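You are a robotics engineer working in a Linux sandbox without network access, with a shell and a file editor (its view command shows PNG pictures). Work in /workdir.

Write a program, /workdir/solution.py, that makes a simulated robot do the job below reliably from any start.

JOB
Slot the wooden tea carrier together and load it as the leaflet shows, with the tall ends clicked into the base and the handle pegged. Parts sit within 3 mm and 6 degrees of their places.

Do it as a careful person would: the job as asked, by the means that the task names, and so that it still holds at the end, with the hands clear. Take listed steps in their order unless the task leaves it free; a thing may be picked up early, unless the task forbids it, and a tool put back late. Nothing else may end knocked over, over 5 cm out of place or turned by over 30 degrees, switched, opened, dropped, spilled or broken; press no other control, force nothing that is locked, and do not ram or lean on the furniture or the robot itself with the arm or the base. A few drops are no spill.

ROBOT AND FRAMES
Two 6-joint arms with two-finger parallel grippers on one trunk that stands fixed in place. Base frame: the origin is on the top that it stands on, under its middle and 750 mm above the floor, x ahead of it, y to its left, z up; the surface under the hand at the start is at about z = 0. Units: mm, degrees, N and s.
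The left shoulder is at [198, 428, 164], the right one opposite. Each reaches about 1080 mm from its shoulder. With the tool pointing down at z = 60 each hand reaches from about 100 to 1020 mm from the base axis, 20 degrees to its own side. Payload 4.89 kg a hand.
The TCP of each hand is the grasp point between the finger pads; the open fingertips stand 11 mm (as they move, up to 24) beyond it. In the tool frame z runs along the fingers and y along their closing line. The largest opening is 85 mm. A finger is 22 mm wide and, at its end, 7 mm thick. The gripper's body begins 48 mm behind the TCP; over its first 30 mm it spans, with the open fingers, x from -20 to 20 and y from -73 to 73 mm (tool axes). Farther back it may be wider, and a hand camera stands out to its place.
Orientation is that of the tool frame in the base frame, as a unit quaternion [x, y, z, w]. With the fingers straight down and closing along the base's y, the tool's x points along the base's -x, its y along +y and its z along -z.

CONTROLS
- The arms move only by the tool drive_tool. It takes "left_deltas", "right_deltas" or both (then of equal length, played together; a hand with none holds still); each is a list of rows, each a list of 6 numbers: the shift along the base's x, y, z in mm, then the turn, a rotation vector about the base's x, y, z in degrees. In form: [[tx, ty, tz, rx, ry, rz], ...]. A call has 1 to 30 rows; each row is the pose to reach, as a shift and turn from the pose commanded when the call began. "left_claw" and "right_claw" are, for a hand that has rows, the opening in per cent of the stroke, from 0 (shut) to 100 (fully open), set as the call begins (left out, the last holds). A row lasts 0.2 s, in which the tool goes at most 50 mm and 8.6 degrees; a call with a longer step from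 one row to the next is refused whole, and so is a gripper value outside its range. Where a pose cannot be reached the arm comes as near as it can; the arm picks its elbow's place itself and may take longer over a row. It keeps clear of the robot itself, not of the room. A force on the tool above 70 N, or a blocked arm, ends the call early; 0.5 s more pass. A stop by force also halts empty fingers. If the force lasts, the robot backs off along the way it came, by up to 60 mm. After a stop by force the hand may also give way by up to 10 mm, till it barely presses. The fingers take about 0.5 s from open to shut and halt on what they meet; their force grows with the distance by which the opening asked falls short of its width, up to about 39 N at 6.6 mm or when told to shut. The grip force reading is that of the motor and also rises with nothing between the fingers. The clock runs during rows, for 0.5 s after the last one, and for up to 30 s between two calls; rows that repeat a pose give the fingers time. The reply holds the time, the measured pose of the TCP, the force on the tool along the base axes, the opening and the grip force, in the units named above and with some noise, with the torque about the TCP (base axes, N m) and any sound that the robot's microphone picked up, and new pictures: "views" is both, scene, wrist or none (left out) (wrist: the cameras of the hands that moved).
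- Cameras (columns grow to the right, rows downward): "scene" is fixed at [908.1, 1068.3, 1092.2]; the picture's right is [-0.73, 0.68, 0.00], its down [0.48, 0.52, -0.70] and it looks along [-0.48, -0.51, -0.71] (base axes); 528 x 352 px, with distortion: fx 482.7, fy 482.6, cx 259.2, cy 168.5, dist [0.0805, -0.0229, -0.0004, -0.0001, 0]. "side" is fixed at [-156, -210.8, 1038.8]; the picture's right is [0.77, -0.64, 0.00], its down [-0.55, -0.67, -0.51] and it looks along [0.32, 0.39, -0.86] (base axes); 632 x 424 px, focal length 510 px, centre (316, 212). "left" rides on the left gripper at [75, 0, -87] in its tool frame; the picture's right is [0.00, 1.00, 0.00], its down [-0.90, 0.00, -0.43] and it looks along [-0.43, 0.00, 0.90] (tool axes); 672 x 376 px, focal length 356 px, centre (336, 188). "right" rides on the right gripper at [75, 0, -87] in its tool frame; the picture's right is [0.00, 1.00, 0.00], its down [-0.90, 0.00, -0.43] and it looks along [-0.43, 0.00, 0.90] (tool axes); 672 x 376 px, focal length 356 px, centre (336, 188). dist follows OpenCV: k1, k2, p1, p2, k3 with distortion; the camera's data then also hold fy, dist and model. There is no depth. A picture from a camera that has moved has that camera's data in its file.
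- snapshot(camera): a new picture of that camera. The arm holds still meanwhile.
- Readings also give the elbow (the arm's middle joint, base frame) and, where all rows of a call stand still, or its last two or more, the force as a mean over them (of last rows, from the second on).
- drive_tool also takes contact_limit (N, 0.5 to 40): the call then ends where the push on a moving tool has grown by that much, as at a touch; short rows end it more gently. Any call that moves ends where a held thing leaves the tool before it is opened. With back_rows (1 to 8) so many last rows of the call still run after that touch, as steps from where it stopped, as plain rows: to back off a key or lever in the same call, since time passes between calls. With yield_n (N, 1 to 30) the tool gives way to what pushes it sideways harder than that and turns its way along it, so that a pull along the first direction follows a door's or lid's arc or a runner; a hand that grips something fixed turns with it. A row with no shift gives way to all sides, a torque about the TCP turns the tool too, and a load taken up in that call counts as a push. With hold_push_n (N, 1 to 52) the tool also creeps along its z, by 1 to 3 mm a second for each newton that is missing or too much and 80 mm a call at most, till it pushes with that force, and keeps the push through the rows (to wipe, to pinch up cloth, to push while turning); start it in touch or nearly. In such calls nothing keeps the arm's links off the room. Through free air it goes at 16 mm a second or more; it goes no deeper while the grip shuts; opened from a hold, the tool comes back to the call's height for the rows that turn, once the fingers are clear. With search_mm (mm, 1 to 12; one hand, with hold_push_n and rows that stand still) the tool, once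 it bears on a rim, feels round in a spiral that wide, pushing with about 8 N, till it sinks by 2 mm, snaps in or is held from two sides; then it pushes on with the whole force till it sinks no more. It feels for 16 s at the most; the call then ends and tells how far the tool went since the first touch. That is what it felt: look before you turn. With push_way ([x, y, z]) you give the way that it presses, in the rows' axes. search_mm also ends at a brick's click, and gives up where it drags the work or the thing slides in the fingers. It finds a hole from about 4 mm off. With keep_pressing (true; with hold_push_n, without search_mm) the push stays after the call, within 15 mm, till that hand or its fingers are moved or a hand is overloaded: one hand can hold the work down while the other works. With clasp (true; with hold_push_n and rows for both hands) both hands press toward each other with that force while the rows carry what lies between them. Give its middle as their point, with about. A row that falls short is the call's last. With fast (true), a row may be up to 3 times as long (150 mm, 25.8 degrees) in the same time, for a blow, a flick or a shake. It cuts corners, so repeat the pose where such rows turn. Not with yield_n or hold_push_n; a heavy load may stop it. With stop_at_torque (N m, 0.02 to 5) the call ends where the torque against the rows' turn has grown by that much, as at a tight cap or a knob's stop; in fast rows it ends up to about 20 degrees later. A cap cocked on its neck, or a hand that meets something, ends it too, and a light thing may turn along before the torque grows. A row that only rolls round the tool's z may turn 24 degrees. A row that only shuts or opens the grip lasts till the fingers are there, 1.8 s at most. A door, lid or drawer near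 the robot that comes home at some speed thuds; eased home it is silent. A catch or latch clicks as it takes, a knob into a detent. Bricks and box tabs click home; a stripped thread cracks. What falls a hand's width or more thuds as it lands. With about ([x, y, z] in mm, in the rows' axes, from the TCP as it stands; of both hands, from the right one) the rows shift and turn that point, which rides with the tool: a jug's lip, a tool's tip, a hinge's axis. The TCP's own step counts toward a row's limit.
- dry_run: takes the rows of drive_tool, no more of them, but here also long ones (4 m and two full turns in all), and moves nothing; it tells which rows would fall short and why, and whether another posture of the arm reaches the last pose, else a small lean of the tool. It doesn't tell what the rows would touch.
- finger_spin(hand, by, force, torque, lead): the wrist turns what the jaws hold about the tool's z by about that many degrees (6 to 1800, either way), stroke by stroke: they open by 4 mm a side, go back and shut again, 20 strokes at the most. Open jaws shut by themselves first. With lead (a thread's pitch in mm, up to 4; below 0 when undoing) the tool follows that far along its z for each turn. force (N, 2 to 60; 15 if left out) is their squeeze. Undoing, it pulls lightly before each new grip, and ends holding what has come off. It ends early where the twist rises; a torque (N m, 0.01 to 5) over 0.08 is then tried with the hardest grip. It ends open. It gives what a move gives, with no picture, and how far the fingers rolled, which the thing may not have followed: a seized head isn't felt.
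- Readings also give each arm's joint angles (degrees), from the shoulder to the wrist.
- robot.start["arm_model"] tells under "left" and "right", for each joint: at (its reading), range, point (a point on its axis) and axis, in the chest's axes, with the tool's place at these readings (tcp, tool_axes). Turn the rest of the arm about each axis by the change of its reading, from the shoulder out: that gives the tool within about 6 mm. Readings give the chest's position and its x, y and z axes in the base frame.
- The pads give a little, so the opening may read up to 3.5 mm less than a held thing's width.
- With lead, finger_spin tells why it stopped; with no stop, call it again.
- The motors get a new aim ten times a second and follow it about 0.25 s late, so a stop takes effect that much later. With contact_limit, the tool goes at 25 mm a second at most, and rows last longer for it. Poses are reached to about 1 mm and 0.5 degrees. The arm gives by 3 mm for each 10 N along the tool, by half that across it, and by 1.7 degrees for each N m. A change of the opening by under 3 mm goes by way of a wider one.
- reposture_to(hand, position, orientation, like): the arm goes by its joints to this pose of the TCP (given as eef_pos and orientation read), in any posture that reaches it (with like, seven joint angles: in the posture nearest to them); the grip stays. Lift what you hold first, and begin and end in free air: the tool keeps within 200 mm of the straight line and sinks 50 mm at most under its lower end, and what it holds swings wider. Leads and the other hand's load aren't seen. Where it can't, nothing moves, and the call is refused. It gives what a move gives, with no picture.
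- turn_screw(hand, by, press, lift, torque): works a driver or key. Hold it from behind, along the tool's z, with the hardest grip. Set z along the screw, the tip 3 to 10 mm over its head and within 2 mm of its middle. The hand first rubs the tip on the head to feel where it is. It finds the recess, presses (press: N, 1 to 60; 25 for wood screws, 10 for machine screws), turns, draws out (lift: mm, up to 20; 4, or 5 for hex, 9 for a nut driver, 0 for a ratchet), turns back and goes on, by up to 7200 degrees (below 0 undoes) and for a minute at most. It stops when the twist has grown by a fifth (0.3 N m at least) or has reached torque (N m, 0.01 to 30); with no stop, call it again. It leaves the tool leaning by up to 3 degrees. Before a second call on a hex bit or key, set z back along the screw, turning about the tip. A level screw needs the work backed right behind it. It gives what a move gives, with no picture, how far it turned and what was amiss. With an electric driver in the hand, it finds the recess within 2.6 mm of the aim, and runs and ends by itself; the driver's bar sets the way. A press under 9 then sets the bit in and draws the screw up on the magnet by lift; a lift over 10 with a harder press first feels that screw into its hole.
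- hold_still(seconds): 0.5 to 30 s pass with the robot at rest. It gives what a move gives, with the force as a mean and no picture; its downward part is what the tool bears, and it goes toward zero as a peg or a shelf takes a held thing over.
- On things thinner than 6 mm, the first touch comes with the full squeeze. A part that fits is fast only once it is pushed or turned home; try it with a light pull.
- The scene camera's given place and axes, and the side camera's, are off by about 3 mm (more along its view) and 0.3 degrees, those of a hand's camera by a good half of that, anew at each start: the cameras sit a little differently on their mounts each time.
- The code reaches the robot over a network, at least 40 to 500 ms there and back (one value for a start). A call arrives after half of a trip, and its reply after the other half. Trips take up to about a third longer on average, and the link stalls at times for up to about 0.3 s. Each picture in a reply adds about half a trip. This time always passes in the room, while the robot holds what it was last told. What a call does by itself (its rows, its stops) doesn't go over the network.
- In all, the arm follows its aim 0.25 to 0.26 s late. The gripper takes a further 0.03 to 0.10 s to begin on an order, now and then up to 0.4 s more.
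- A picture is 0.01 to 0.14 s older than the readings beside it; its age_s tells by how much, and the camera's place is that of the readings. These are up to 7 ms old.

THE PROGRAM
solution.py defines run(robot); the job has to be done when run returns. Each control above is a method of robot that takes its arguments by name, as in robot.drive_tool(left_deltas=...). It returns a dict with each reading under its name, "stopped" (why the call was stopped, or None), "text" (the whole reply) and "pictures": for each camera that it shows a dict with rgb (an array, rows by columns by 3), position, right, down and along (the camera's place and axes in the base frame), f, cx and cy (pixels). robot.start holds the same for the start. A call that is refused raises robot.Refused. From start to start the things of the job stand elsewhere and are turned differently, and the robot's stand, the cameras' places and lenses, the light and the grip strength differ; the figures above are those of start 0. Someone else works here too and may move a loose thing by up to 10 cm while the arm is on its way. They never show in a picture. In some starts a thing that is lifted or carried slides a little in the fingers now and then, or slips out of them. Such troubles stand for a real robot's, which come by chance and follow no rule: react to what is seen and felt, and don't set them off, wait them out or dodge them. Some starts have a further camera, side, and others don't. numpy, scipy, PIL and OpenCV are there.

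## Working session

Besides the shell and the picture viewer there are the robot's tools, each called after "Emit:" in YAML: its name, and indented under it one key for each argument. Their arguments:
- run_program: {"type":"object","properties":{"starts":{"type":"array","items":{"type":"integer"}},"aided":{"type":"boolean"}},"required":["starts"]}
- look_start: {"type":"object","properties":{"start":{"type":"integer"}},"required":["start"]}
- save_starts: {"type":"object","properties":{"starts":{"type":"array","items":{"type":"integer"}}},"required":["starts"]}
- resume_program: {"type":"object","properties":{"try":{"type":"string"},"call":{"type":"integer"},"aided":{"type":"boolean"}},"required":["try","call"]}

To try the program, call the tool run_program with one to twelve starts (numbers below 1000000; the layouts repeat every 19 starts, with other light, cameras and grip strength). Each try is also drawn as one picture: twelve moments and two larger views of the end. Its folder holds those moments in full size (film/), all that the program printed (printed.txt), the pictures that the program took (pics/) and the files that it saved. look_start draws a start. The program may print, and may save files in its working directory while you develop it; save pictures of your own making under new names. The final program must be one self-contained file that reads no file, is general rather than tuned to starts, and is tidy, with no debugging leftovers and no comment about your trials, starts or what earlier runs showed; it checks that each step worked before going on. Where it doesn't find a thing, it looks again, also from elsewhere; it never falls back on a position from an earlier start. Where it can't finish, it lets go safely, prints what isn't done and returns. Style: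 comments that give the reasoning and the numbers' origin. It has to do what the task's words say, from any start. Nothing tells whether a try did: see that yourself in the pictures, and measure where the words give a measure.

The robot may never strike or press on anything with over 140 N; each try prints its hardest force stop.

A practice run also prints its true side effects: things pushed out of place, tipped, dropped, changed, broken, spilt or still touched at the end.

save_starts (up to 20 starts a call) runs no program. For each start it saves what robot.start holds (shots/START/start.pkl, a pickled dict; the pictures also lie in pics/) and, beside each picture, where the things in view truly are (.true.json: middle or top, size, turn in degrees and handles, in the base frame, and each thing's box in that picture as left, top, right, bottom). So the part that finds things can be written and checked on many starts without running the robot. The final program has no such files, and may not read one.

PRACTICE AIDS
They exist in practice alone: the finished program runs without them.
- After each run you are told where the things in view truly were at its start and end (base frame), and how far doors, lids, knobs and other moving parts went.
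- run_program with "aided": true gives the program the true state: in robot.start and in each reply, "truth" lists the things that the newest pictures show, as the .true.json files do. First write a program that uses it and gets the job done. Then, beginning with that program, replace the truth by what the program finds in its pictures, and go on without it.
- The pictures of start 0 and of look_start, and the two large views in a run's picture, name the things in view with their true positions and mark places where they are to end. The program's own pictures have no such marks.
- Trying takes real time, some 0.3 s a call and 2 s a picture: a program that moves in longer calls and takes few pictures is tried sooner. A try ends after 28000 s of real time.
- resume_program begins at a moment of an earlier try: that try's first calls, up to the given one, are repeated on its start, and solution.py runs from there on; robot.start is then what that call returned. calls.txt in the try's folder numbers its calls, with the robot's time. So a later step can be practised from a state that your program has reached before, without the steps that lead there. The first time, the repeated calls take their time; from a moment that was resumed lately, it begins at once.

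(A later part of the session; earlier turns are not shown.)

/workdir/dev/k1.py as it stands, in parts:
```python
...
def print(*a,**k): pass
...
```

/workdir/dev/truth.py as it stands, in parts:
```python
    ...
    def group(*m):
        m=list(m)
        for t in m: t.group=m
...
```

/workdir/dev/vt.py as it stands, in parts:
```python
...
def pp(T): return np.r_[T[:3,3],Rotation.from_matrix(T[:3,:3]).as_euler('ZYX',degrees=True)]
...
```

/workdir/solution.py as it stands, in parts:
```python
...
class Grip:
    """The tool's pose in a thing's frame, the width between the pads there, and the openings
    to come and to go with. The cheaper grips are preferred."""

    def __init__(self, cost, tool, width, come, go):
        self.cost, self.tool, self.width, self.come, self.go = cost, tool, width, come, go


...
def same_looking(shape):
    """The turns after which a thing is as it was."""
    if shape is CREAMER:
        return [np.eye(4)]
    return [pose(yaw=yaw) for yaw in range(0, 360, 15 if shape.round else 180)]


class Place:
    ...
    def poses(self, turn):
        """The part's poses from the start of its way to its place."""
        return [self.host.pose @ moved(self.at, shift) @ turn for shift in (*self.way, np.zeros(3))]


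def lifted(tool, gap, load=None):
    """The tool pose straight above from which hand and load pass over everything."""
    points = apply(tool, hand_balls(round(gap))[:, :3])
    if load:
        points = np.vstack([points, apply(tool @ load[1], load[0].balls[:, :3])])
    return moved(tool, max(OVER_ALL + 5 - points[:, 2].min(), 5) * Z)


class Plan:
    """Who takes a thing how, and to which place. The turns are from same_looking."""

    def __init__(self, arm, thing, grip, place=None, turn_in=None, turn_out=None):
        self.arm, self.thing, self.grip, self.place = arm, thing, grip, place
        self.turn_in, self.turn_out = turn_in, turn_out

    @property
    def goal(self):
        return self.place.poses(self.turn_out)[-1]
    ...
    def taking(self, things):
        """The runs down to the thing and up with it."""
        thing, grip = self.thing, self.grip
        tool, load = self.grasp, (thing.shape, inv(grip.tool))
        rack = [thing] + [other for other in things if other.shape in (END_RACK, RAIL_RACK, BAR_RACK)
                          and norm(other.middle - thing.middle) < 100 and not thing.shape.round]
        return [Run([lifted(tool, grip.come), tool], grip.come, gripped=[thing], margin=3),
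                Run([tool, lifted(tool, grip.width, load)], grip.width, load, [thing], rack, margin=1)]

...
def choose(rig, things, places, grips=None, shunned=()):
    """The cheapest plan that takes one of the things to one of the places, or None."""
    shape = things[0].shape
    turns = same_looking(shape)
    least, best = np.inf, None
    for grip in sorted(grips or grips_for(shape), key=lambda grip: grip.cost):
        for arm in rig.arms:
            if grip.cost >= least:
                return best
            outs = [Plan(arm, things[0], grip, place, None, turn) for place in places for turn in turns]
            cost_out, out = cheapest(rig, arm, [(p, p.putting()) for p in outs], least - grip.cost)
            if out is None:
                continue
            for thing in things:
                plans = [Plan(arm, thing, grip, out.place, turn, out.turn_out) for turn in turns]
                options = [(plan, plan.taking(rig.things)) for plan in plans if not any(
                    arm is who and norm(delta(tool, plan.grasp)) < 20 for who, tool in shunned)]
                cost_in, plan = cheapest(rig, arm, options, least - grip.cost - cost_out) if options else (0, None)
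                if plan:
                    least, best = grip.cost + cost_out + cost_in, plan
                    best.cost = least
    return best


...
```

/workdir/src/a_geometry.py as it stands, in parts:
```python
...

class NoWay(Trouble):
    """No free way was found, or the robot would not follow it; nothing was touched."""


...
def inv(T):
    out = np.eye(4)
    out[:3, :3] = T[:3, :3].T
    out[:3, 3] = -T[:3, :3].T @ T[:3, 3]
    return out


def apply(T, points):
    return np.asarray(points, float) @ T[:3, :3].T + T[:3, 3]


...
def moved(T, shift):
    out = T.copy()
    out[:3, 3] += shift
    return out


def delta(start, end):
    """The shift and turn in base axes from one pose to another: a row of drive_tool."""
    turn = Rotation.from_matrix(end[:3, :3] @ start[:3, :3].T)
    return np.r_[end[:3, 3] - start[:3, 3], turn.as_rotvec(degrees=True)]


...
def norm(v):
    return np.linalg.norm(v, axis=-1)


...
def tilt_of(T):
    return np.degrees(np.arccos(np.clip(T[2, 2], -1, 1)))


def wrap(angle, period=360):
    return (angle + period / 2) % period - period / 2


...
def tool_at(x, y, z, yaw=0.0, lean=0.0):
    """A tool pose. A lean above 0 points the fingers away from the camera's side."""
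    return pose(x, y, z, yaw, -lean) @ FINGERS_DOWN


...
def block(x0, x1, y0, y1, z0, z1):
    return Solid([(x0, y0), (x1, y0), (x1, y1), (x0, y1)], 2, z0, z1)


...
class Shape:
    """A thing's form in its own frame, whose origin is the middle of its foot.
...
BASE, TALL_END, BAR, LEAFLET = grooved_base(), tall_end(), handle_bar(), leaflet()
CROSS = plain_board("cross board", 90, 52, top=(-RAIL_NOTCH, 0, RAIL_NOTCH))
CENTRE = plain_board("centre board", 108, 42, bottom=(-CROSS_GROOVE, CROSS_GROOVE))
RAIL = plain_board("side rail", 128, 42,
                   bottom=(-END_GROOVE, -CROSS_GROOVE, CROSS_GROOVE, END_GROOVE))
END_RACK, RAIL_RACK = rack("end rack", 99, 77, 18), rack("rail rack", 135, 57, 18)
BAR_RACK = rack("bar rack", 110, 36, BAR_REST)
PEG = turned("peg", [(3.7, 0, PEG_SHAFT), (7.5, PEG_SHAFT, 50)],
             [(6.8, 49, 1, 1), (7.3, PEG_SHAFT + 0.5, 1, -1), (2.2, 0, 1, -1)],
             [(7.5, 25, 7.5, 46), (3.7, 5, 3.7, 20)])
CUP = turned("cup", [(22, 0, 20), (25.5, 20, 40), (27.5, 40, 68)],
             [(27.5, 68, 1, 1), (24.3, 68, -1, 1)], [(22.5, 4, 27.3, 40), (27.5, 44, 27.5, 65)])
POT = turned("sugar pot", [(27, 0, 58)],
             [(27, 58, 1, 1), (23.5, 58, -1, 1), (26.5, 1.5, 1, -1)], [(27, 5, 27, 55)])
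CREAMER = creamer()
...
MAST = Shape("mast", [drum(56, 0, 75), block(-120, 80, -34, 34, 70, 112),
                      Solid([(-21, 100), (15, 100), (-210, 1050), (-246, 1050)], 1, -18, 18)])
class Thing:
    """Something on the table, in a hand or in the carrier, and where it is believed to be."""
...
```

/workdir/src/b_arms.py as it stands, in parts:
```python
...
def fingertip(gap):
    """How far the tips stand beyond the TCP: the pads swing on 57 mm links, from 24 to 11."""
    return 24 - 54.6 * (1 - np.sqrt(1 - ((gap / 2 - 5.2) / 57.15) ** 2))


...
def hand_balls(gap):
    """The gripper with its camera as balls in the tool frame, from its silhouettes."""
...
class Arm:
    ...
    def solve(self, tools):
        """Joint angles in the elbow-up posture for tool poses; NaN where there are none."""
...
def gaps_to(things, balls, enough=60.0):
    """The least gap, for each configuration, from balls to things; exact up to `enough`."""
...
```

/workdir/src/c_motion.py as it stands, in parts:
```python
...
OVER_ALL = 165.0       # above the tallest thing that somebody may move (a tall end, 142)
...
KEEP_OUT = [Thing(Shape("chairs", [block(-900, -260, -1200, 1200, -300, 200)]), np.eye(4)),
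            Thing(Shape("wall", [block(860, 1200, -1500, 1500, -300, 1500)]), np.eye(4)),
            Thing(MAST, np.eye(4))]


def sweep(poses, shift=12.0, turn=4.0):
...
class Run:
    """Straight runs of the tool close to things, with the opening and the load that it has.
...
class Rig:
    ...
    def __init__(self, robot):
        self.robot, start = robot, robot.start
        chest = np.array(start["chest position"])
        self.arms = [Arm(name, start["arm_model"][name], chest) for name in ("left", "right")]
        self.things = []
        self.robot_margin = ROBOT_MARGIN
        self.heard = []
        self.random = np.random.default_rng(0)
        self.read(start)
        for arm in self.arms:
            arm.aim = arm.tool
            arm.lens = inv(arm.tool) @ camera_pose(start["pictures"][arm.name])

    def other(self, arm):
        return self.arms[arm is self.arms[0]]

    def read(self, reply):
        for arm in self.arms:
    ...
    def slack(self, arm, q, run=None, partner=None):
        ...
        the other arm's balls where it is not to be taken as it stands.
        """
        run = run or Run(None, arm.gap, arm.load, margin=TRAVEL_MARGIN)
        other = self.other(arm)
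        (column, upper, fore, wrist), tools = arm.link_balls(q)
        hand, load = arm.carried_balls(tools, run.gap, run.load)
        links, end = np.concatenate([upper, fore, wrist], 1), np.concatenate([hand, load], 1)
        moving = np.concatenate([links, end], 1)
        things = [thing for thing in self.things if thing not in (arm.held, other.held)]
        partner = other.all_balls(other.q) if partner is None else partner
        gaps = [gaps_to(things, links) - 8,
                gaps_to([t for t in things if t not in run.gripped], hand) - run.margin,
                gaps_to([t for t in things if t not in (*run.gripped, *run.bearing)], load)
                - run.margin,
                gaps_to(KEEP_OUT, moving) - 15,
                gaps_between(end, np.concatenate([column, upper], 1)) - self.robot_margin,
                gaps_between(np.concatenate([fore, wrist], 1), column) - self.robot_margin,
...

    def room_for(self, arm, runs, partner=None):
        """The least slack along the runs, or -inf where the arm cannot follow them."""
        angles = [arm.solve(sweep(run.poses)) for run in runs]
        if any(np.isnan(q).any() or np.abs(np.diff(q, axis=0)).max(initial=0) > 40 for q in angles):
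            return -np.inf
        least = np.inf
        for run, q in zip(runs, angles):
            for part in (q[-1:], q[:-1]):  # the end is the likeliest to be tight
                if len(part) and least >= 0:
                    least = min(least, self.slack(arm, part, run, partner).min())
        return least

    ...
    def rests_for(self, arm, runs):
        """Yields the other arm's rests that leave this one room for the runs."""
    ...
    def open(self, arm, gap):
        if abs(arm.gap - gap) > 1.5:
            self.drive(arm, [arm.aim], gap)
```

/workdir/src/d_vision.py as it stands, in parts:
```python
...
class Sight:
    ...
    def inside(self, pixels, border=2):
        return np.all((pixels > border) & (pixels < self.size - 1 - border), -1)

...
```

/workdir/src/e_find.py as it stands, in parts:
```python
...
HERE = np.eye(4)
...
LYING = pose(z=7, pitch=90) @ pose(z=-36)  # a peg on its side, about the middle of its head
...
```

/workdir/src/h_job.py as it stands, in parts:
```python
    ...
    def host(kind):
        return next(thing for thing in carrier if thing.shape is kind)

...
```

View /workdir/v/a.png

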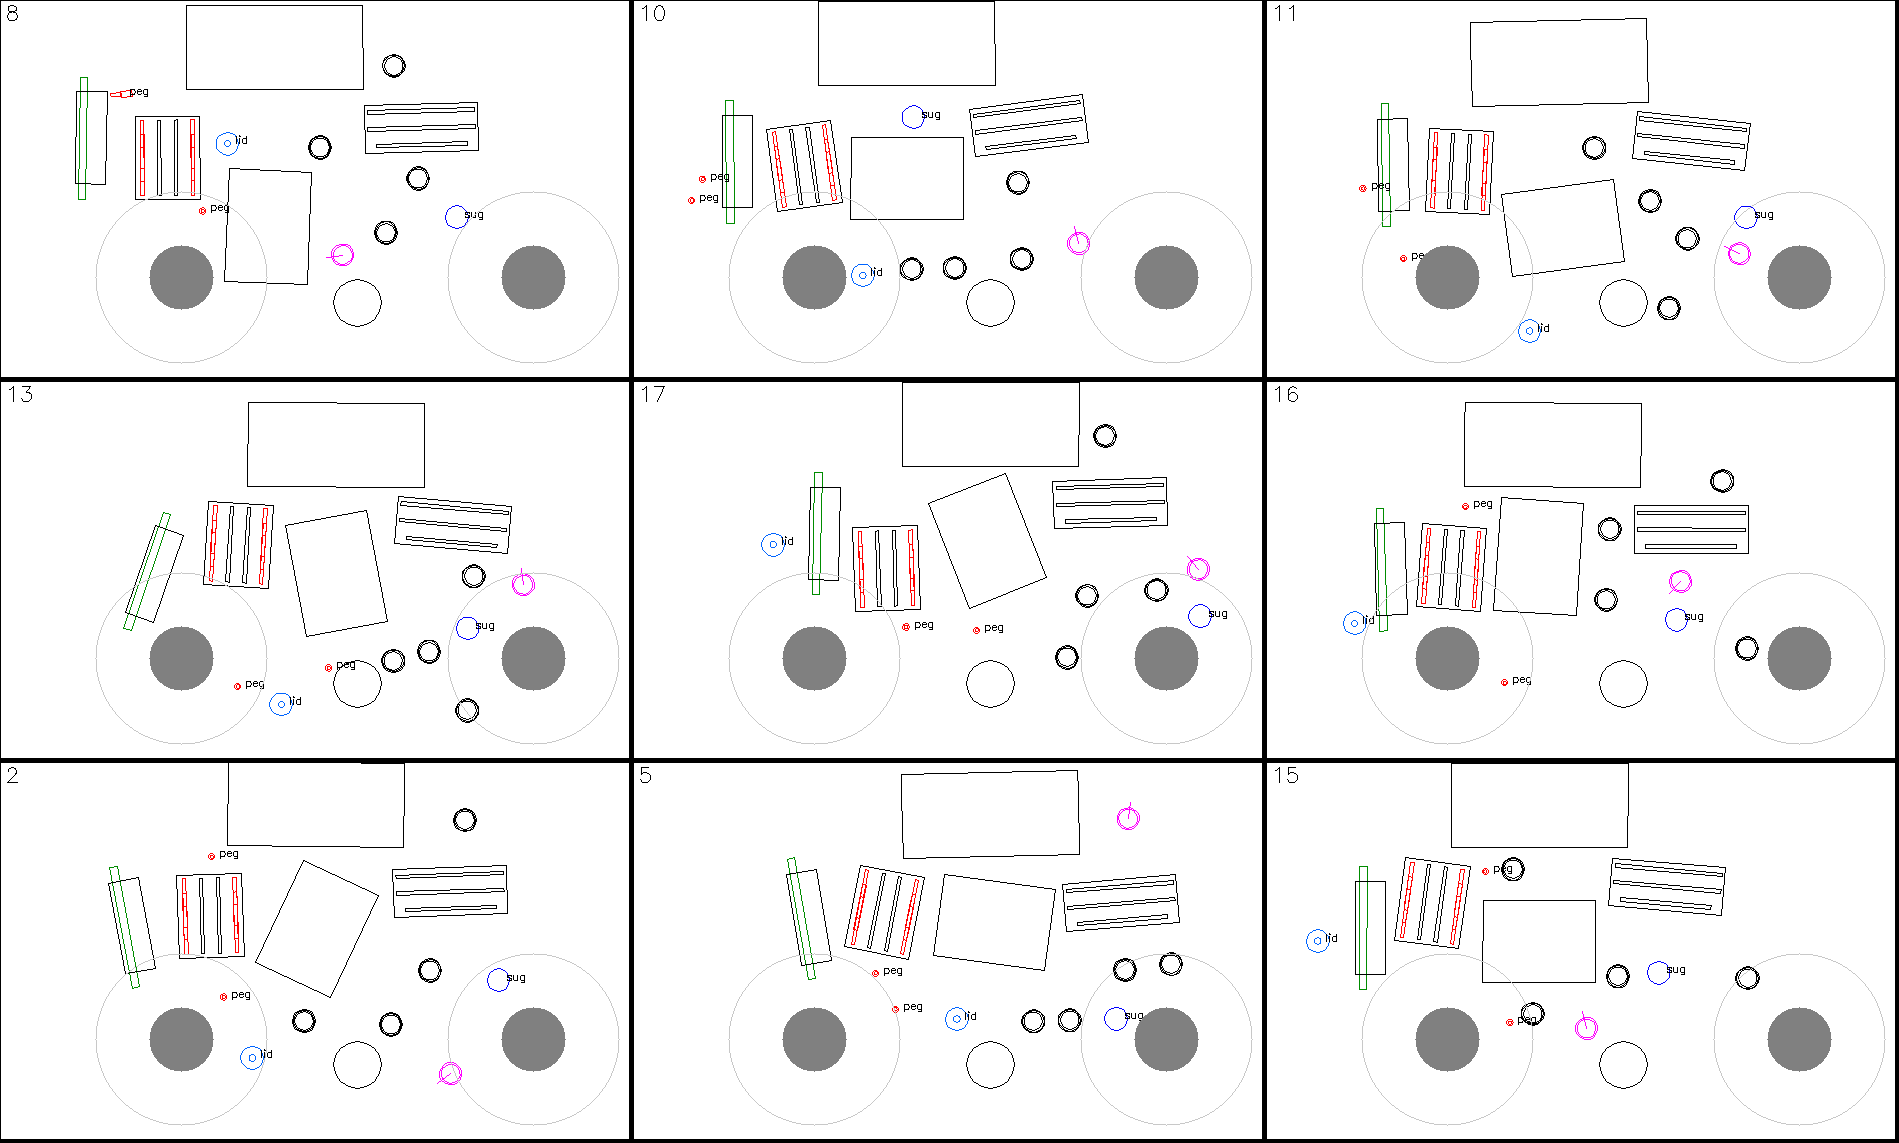

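```bash
cd /workdir && cp -r src /tmp/src_old
cat > src/g_plan.py <<'E'


# ---------------------------------------------------------------------------------------------
# Choosing a hand and a grip for a move from the table to a place
# ---------------------------------------------------------------------------------------------

LEAN_COSTS = {0: 0, 15: 6, 30: 14, 45: 24, 60: 36}


class Grip:
    """The tool's pose in a thing's frame, the width between the pads there, and the openings
    to come and to go with. The cheaper grips are preferred."""

    def __init__(self, cost, tool, width, come, go):
        self.cost, self.tool, self.width, self.come, self.go = cost, tool, width, come, go


def leans(most):
    """(cost, lean) up to the given one, either way."""
    return [(cost, side * lean) for lean, cost in LEAN_COSTS.items() if lean <= most
            for side in ((1, -1) if lean else (1,))]


def pinch(x, y, yaw, lean, floor, top, width):
    """The tool pose that has the pads' lowest corner at the height `floor`, and the part of
    the 22 mm pads that is below `top` centred on (x, y)."""
    side, rise = np.sign(lean) or 1, (top - floor) / 2
    sine, cosine = np.sin(np.radians(abs(lean))), np.cos(np.radians(lean))
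    # Where the pads' section at half that height begins and ends, from the corner toward the wrist.
    ends = (max(-rise * cosine / (sine + 1e-9), (rise * sine - 22) / cosine), rise * sine / cosine)
    tool = tool_at(0, 0, 0, 0, lean)
    corner = apply(tool, (11 * side, 0, fingertip(width)))
    return pose(x, y, 0, yaw) @ moved(tool, (side * np.mean(ends), 0, floor) - corner)


def grips_for(thing):
    """The grips on a thing as it stands."""
    shape = thing.shape

    def on_board(floor, places):
        return [Grip(cost + abs(x) / 4, pinch(x, 0, yaw, lean, floor, floor + 30, 8), 8, 24, 16)
                for x in places for yaw in (0, 180) for cost, lean in leans(30)]

    def on_wall(radius, top, width):
        """One finger inside. Its flat pad bridges the wall's curve, which adds 2.7 mm."""
        return [Grip(cost + extra, pinch(0, radius - width / 2, yaw, lean, top - depth, top, width),
                     width, 22, 13)
                for extra, depth in ((0, 18), (3, 13)) for yaw in (0, 180) for cost, lean in leans(15)]

    def round_rim(extra, top, width, yaws):
        return [Grip(extra + cost + abs(wrap(yaw, 180)) / 3, pinch(0, 0, yaw, lean, top - 21, top, width),
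                     width, width + 18, width + 9) for yaw in yaws for cost, lean in leans(60)]

    if shape is TALL_END:  # the pads bear above and below the window
        return on_board(94, [0])
    if shape is CROSS:     # the tips stay 8 mm above the rack
        return on_board(21, [0, -37, 37])
    if shape in (CENTRE, RAIL):
        return on_board(18, [0, -12, 12] + ([-76, 76] if shape is RAIL else []))
    if shape is BAR:       # by the 31 mm that stay outside the tall end, or by the middle
        return [Grip(cost, pinch(x, 0, yaw, lean, -2, 14, 18), 18, 34, 28)
                for x in (-137, 0) for yaw in (0, 180) for cost, lean in leans(30)]
    if shape is PEG and tilt_of(thing.pose) > 45:  # leaning one way now, and the other way later
        return [Grip(abs(lean - 45), inv(LYING) @ pinch(4, 0, yaw, lean * (1 if yaw else -1), 1.5, 15, 15),
                     15, 32, 24) for yaw in (0, 180) for lean in (45, 35, 55)]
    if shape is PEG:       # off the pads' middle, which else would rub on the tall end
        return [Grip(cost, pinch(x, 0, 0, lean, 27, 50, 15), 15, 32, 24)
                for x in (-3, 3) for cost, lean in leans(60)]
    if shape is CUP:       # fingers round a cup would meet the tall end or the bar
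        return on_wall(27.5, 68, 5.9) + round_rim(10, 68, 55, [0])
    if shape is POT:
        return on_wall(27, 58, 6.2) + round_rim(10, 58, 54, [0])
    if shape is CREAMER:   # beside the spout
        return round_rim(0, 74, 43, [yaw + turn for yaw in (0, 180) for turn in (0, -22, 22, -44, 44)])
    return [Grip(cost, pinch(0, 0, 0, lean, 12.5, 27, 15), 15, 36, 24) for cost, lean in leans(60)]


def same_looking(shape):
    """The turns after which a thing is as it was."""
    if shape is CREAMER:
        return [np.eye(4)]
    return [pose(yaw=yaw) for yaw in range(0, 360, 15 if shape.round else 180)]


class Place:
    """A part's pose on its host and the poses on its way there, in the host's frame. It may be
    let go `drop` mm above. `entries` number the poses that a tip reaches through a window."""

    def __init__(self, host, at, way, cost=0, drop=0, entries=()):
        self.host, self.at, self.way = host, at, way
        self.cost, self.drop, self.entries = cost, drop, entries

    @property
    def pose(self):
        return self.host.pose @ self.at


def lifted(tool, gap, load=None):
    """The tool pose straight above from which hand and load pass over everything."""
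    points = apply(tool, hand_balls(round(gap))[:, :3])
    if load:
        points = np.vstack([points, apply(tool @ load[1], load[0].balls[:, :3])])
    return moved(tool, max(OVER_ALL + 5 - points[:, 2].min(), 5) * Z)


class Plan:
    """Who takes a thing how, and to which place. The turns are from same_looking."""

    def __init__(self, arm, thing, grip, turn_in=HERE, place=None, turn_out=HERE):
        self.arm, self.thing, self.grip = arm, thing, grip
        self.turn_in, self.place, self.turn_out = turn_in, place, turn_out

    @property
    def grasp(self):
        return self.thing.pose @ self.turn_in @ self.grip.tool

    @property
    def goal(self):
        return self.place.pose @ self.turn_out

    @property
    def hold(self):
        """The thing's pose in the tool frame: as measured once it is held."""
        return self.arm.grip if self.arm.held else inv(self.grip.tool)

    def tools(self):
        """The tool's poses from the start of the way to the place."""
        place = self.place
        return [place.host.pose @ T @ self.turn_out @ inv(self.hold) for T in (*place.way, place.at)]

    def taking(self, things):
        """The runs down to the thing and up with it."""
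        thing, grip = self.thing, self.grip
        tool, load = self.grasp, (thing.shape, inv(grip.tool))
        under = [thing] + [other for other in things if other.shape in (END_RACK, RAIL_RACK, BAR_RACK)
                           and norm(other.middle - thing.middle) < 100 and not thing.shape.round]
        return [Run([lifted(tool, grip.come), tool], grip.come, gripped=[thing], margin=1.5),
                Run([tool, lifted(tool, grip.width, load)], grip.width, load, [thing], under, margin=1)]

    def putting(self):
        """The runs into the place and away from it."""
        *way, end = self.tools()
        end, load = moved(end, self.place.drop * Z), (self.thing.shape, self.hold)
        return [Run([lifted(way[0], self.grip.width, load), *way, end], self.grip.width, load,
                    [self.thing], self.place.host.group, margin=1.5),
                Run([end, lifted(end, self.grip.go)], self.grip.go, gripped=[self.thing], margin=1.5)]


class Planner:
    """Finds the cheapest plans, away from the tool poses at which an arm has had trouble."""

    def __init__(self, rig):
        self.rig, self.shunned = rig, []

    def cheapest(self, plans, runs_of, extras, bound):
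        """(cost, plan) of the best of plans that share arm, thing and grip; (inf, None) if none
        is below the bound. Short joint moves are preferred, and room to spare."""
        def tightness(slack):
            return np.where(slack < 0, np.inf, 2.5 * np.maximum(8 - slack, 0))

        rig, arm, best = self.rig, plans[0].arm, (np.inf, None)
        post, runs = rig.post(rig.other(arm)), [runs_of(plan) for plan in plans]
        ends = [first.poses[-1] for first, _ in runs]
        angles = arm.solve(ends)
        costs = extras + 0.02 * norm(angles - arm.q) + 0.03 * np.maximum(np.abs(angles[:, 5]) - 120, 0)
        for tool in (tool for who, tool in self.shunned if who is arm):
            costs += [np.interp(norm(delta(tool, end)), (0, 25, 100, 150), (60, 20, 10, 0)) for end in ends]
        # The pose in which the two runs meet tells the least that each plan can cost.
        least, live = np.full(len(plans), np.inf), costs < bound
        if live.any():
            slack = np.min([rig.slack(arm, angles[live], run, post) for run in runs[0]], 0)
            least[live] = costs[live] + tightness(slack)
        for k in np.argsort(least):
            if least[k] >= min(bound, best[0] - 3):
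                break
            cost = costs[k] + tightness(rig.room_for(arm, runs[k], post))
            if cost < min(bound, best[0]) and any(True for _ in rig.rests_for(arm, runs[k])):
                best = cost, plans[k]
        return best

    def best_put(self, arm, thing, grip, places, bound=np.inf):
        plans = [Plan(arm, thing, grip, HERE, place, turn) for place in places
                 for turn in same_looking(thing.shape)]
        return self.cheapest(plans, Plan.putting, np.array([plan.place.cost for plan in plans]), bound)

    def choose(self, things, places):
        """The cheapest plan that takes one of the things to one of the places, or None."""
        least, best = np.inf, None
        options = [(grip, thing) for thing in things for grip in grips_for(thing)]
        for grip, thing in sorted(options, key=lambda option: option[0].cost):
            for arm in self.rig.arms:
                plans = [Plan(arm, thing, grip, turn) for turn in same_looking(thing.shape)]
                cost, plan = self.cheapest(plans, lambda p: p.taking(self.rig.things), grip.cost, least)
                more, put = self.best_put(arm, thing, grip, places, least - cost) if plan else (0, None)
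                if put:
                    plan.place, plan.turn_out = put.place, put.turn_out
                    least, best = cost + more, plan
        return best

    def spots(self, thing, count=6):
        """Places on the open table, well within both arms' reach, where a thing can be set down."""
        grid = np.array([(x, y, 30, 0) for x in range(120, 581, 20) for y in range(-500, 601, 20)], float)
        others = [other for other in self.rig.things + KEEP_OUT if other is not thing]
        room = gaps_to(others, grid[:, None], 200) - norm(thing.shape.high[:2])
        near, far = np.sort([norm(grid[:, :2] - arm.hub[:2]) for arm in self.rig.arms], 0)
        costs = np.where(room < 12, np.inf, 0.3 * np.maximum(70 - room, 0) + 0.2 * np.maximum(280 - near, 0)
                         + 0.05 * np.maximum(far - 850, 0) + 0.01 * norm(grid[:, :3] - thing.middle))
        places = []
        for _ in range(count):
            k = costs.argmin()
            if np.isfinite(costs[k]):
                for yaw in range(0, 360, 45) if len(same_looking(thing.shape)) < 3 else [0]:
                    at = pose(*grid[k, :2], 0, yaw)
                    places.append(Place(GROUND, at, [moved(at, 20 * Z)], costs[k]))
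                costs[norm(grid - grid[k]) < 110] = np.inf
        return places

    def relay(self, thing, places):
        """A plan to a spot on the table from which another grip or hand can take a thing on."""
        spots, start = self.spots(thing), thing.pose
        for _ in range(4):
            plan = self.choose([thing], spots) if spots else None
            if plan is None:
                return None
            thing.pose = plan.goal
            onward = self.choose([thing], places)
            thing.pose = start
            if onward:
                return plan
            spots.remove(plan.place)
        return None
E
python3 - <<'E'
s=open('/workdir/src/c_motion.py').read()
s=s.replace('''            Thing(MAST, np.eye(4))]
''','''            Thing(MAST, np.eye(4))]
GROUND = Thing(Shape("table", [block(-130, 700, -900, 900, -30, 0)]), np.eye(4))
''')
s=s.replace('''        self.things = []
''','''        self.things = []
        self.guesses = []  # solids to keep clear of where things are not yet found
''')
s=s.replace("things = [thing for thing in self.things if thing not in (arm.held, other.held)]","things = [thing for thing in self.things + self.guesses if thing not in (arm.held, other.held)]")
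s=s.replace('''    def room_for(self, arm, runs, partner=None):
        """The least slack along the runs, or -inf where the arm cannot follow them."""''','''    def room_for(self, arm, runs, partner=None, down_to=0.0):
        """The least slack along the runs, or the first found below `down_to`; -inf where the arm
        cannot follow them."""''')
s=s.replace("if len(part) and least >= 0:","if len(part) and least >= down_to:")
s=s.replace('''            arm.aim = arm.tool
        return reply
''','''            arm.aim = arm.tool
        for hand in self.arms:
            if hand.held and hand.gap < 2.5:  # the thinnest hold is 5.9 mm
                thing, hand.held = hand.held, None
                raise Missing([thing], f"the {thing.name} slipped out of the {hand.name} hand")
        return reply
''')
open('/workdir/src/c_motion.py','w').write(s)
s=open('/workdir/src/a_geometry.py').read()
s=s.replace('''class NoWay(Trouble):''','''class Missing(Trouble):
    """Things that belong together are not where they were believed to be."""

    def __init__(self, group, text=None):
        super().__init__(text or f"the {group[0].name} is not where it was")
        self.group = group


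class NoWay(Trouble):''')
open('/workdir/src/a_geometry.py','w').write(s)
E
python3 - <<'E'
exec(open('/workdir/dev/vt.py').read())
for lean in (0,15,-15,45,-45,60):
    T=pinch(0,0,0,lean,27,50,15); print(lean,pp(T),apply(T,[(11,0,24),(-11,0,24)])[:,[0,2]].ravel())
for g in grips_for(Thing(PEG,LYING))[::3]: print(pp(LYING@g.tool),(LYING@g.tool)[:3,2],g.tool[:3,2],apply(g.tool,[(11,0,24),(-11,0,24)])[:,[0,2]].ravel())
E
```

```text
0 [ -0.     0.    50.96 180.     0.   180.  ] [-11.    26.96  11.    26.96]
15 [ -3.88   0.    52.99 180.    15.   180.  ] [-8.3  26.96 12.96 32.65]
-15 [  3.88   0.    52.99 180.   -15.   180.  ] [-12.96  32.65   8.3   26.96]
45 [ -9.16   0.    51.72 180.    45.   180.  ] [ 0.03 26.97 15.59 42.53]
-45 [  9.16   0.    51.72 180.   -45.   180.  ] [-15.59  42.53  -0.03  26.97]
60 [ -8.61   0.    48.5  180.    60.   180.  ] [ 6.68 26.98 17.68 46.03]
[ 13.16   0.    26.22 180.   -45.   180.  ] [-0.71  0.   -0.71] [ 0.71  0.   -0.71] [-10.03  24.41   5.53  39.97]
[ 13.16  -0.    26.22  -0.    45.   180.  ] [-0.71  0.   -0.71] [ 0.71  0.   -0.71] [  5.53  39.97 -10.03  24.41]
```

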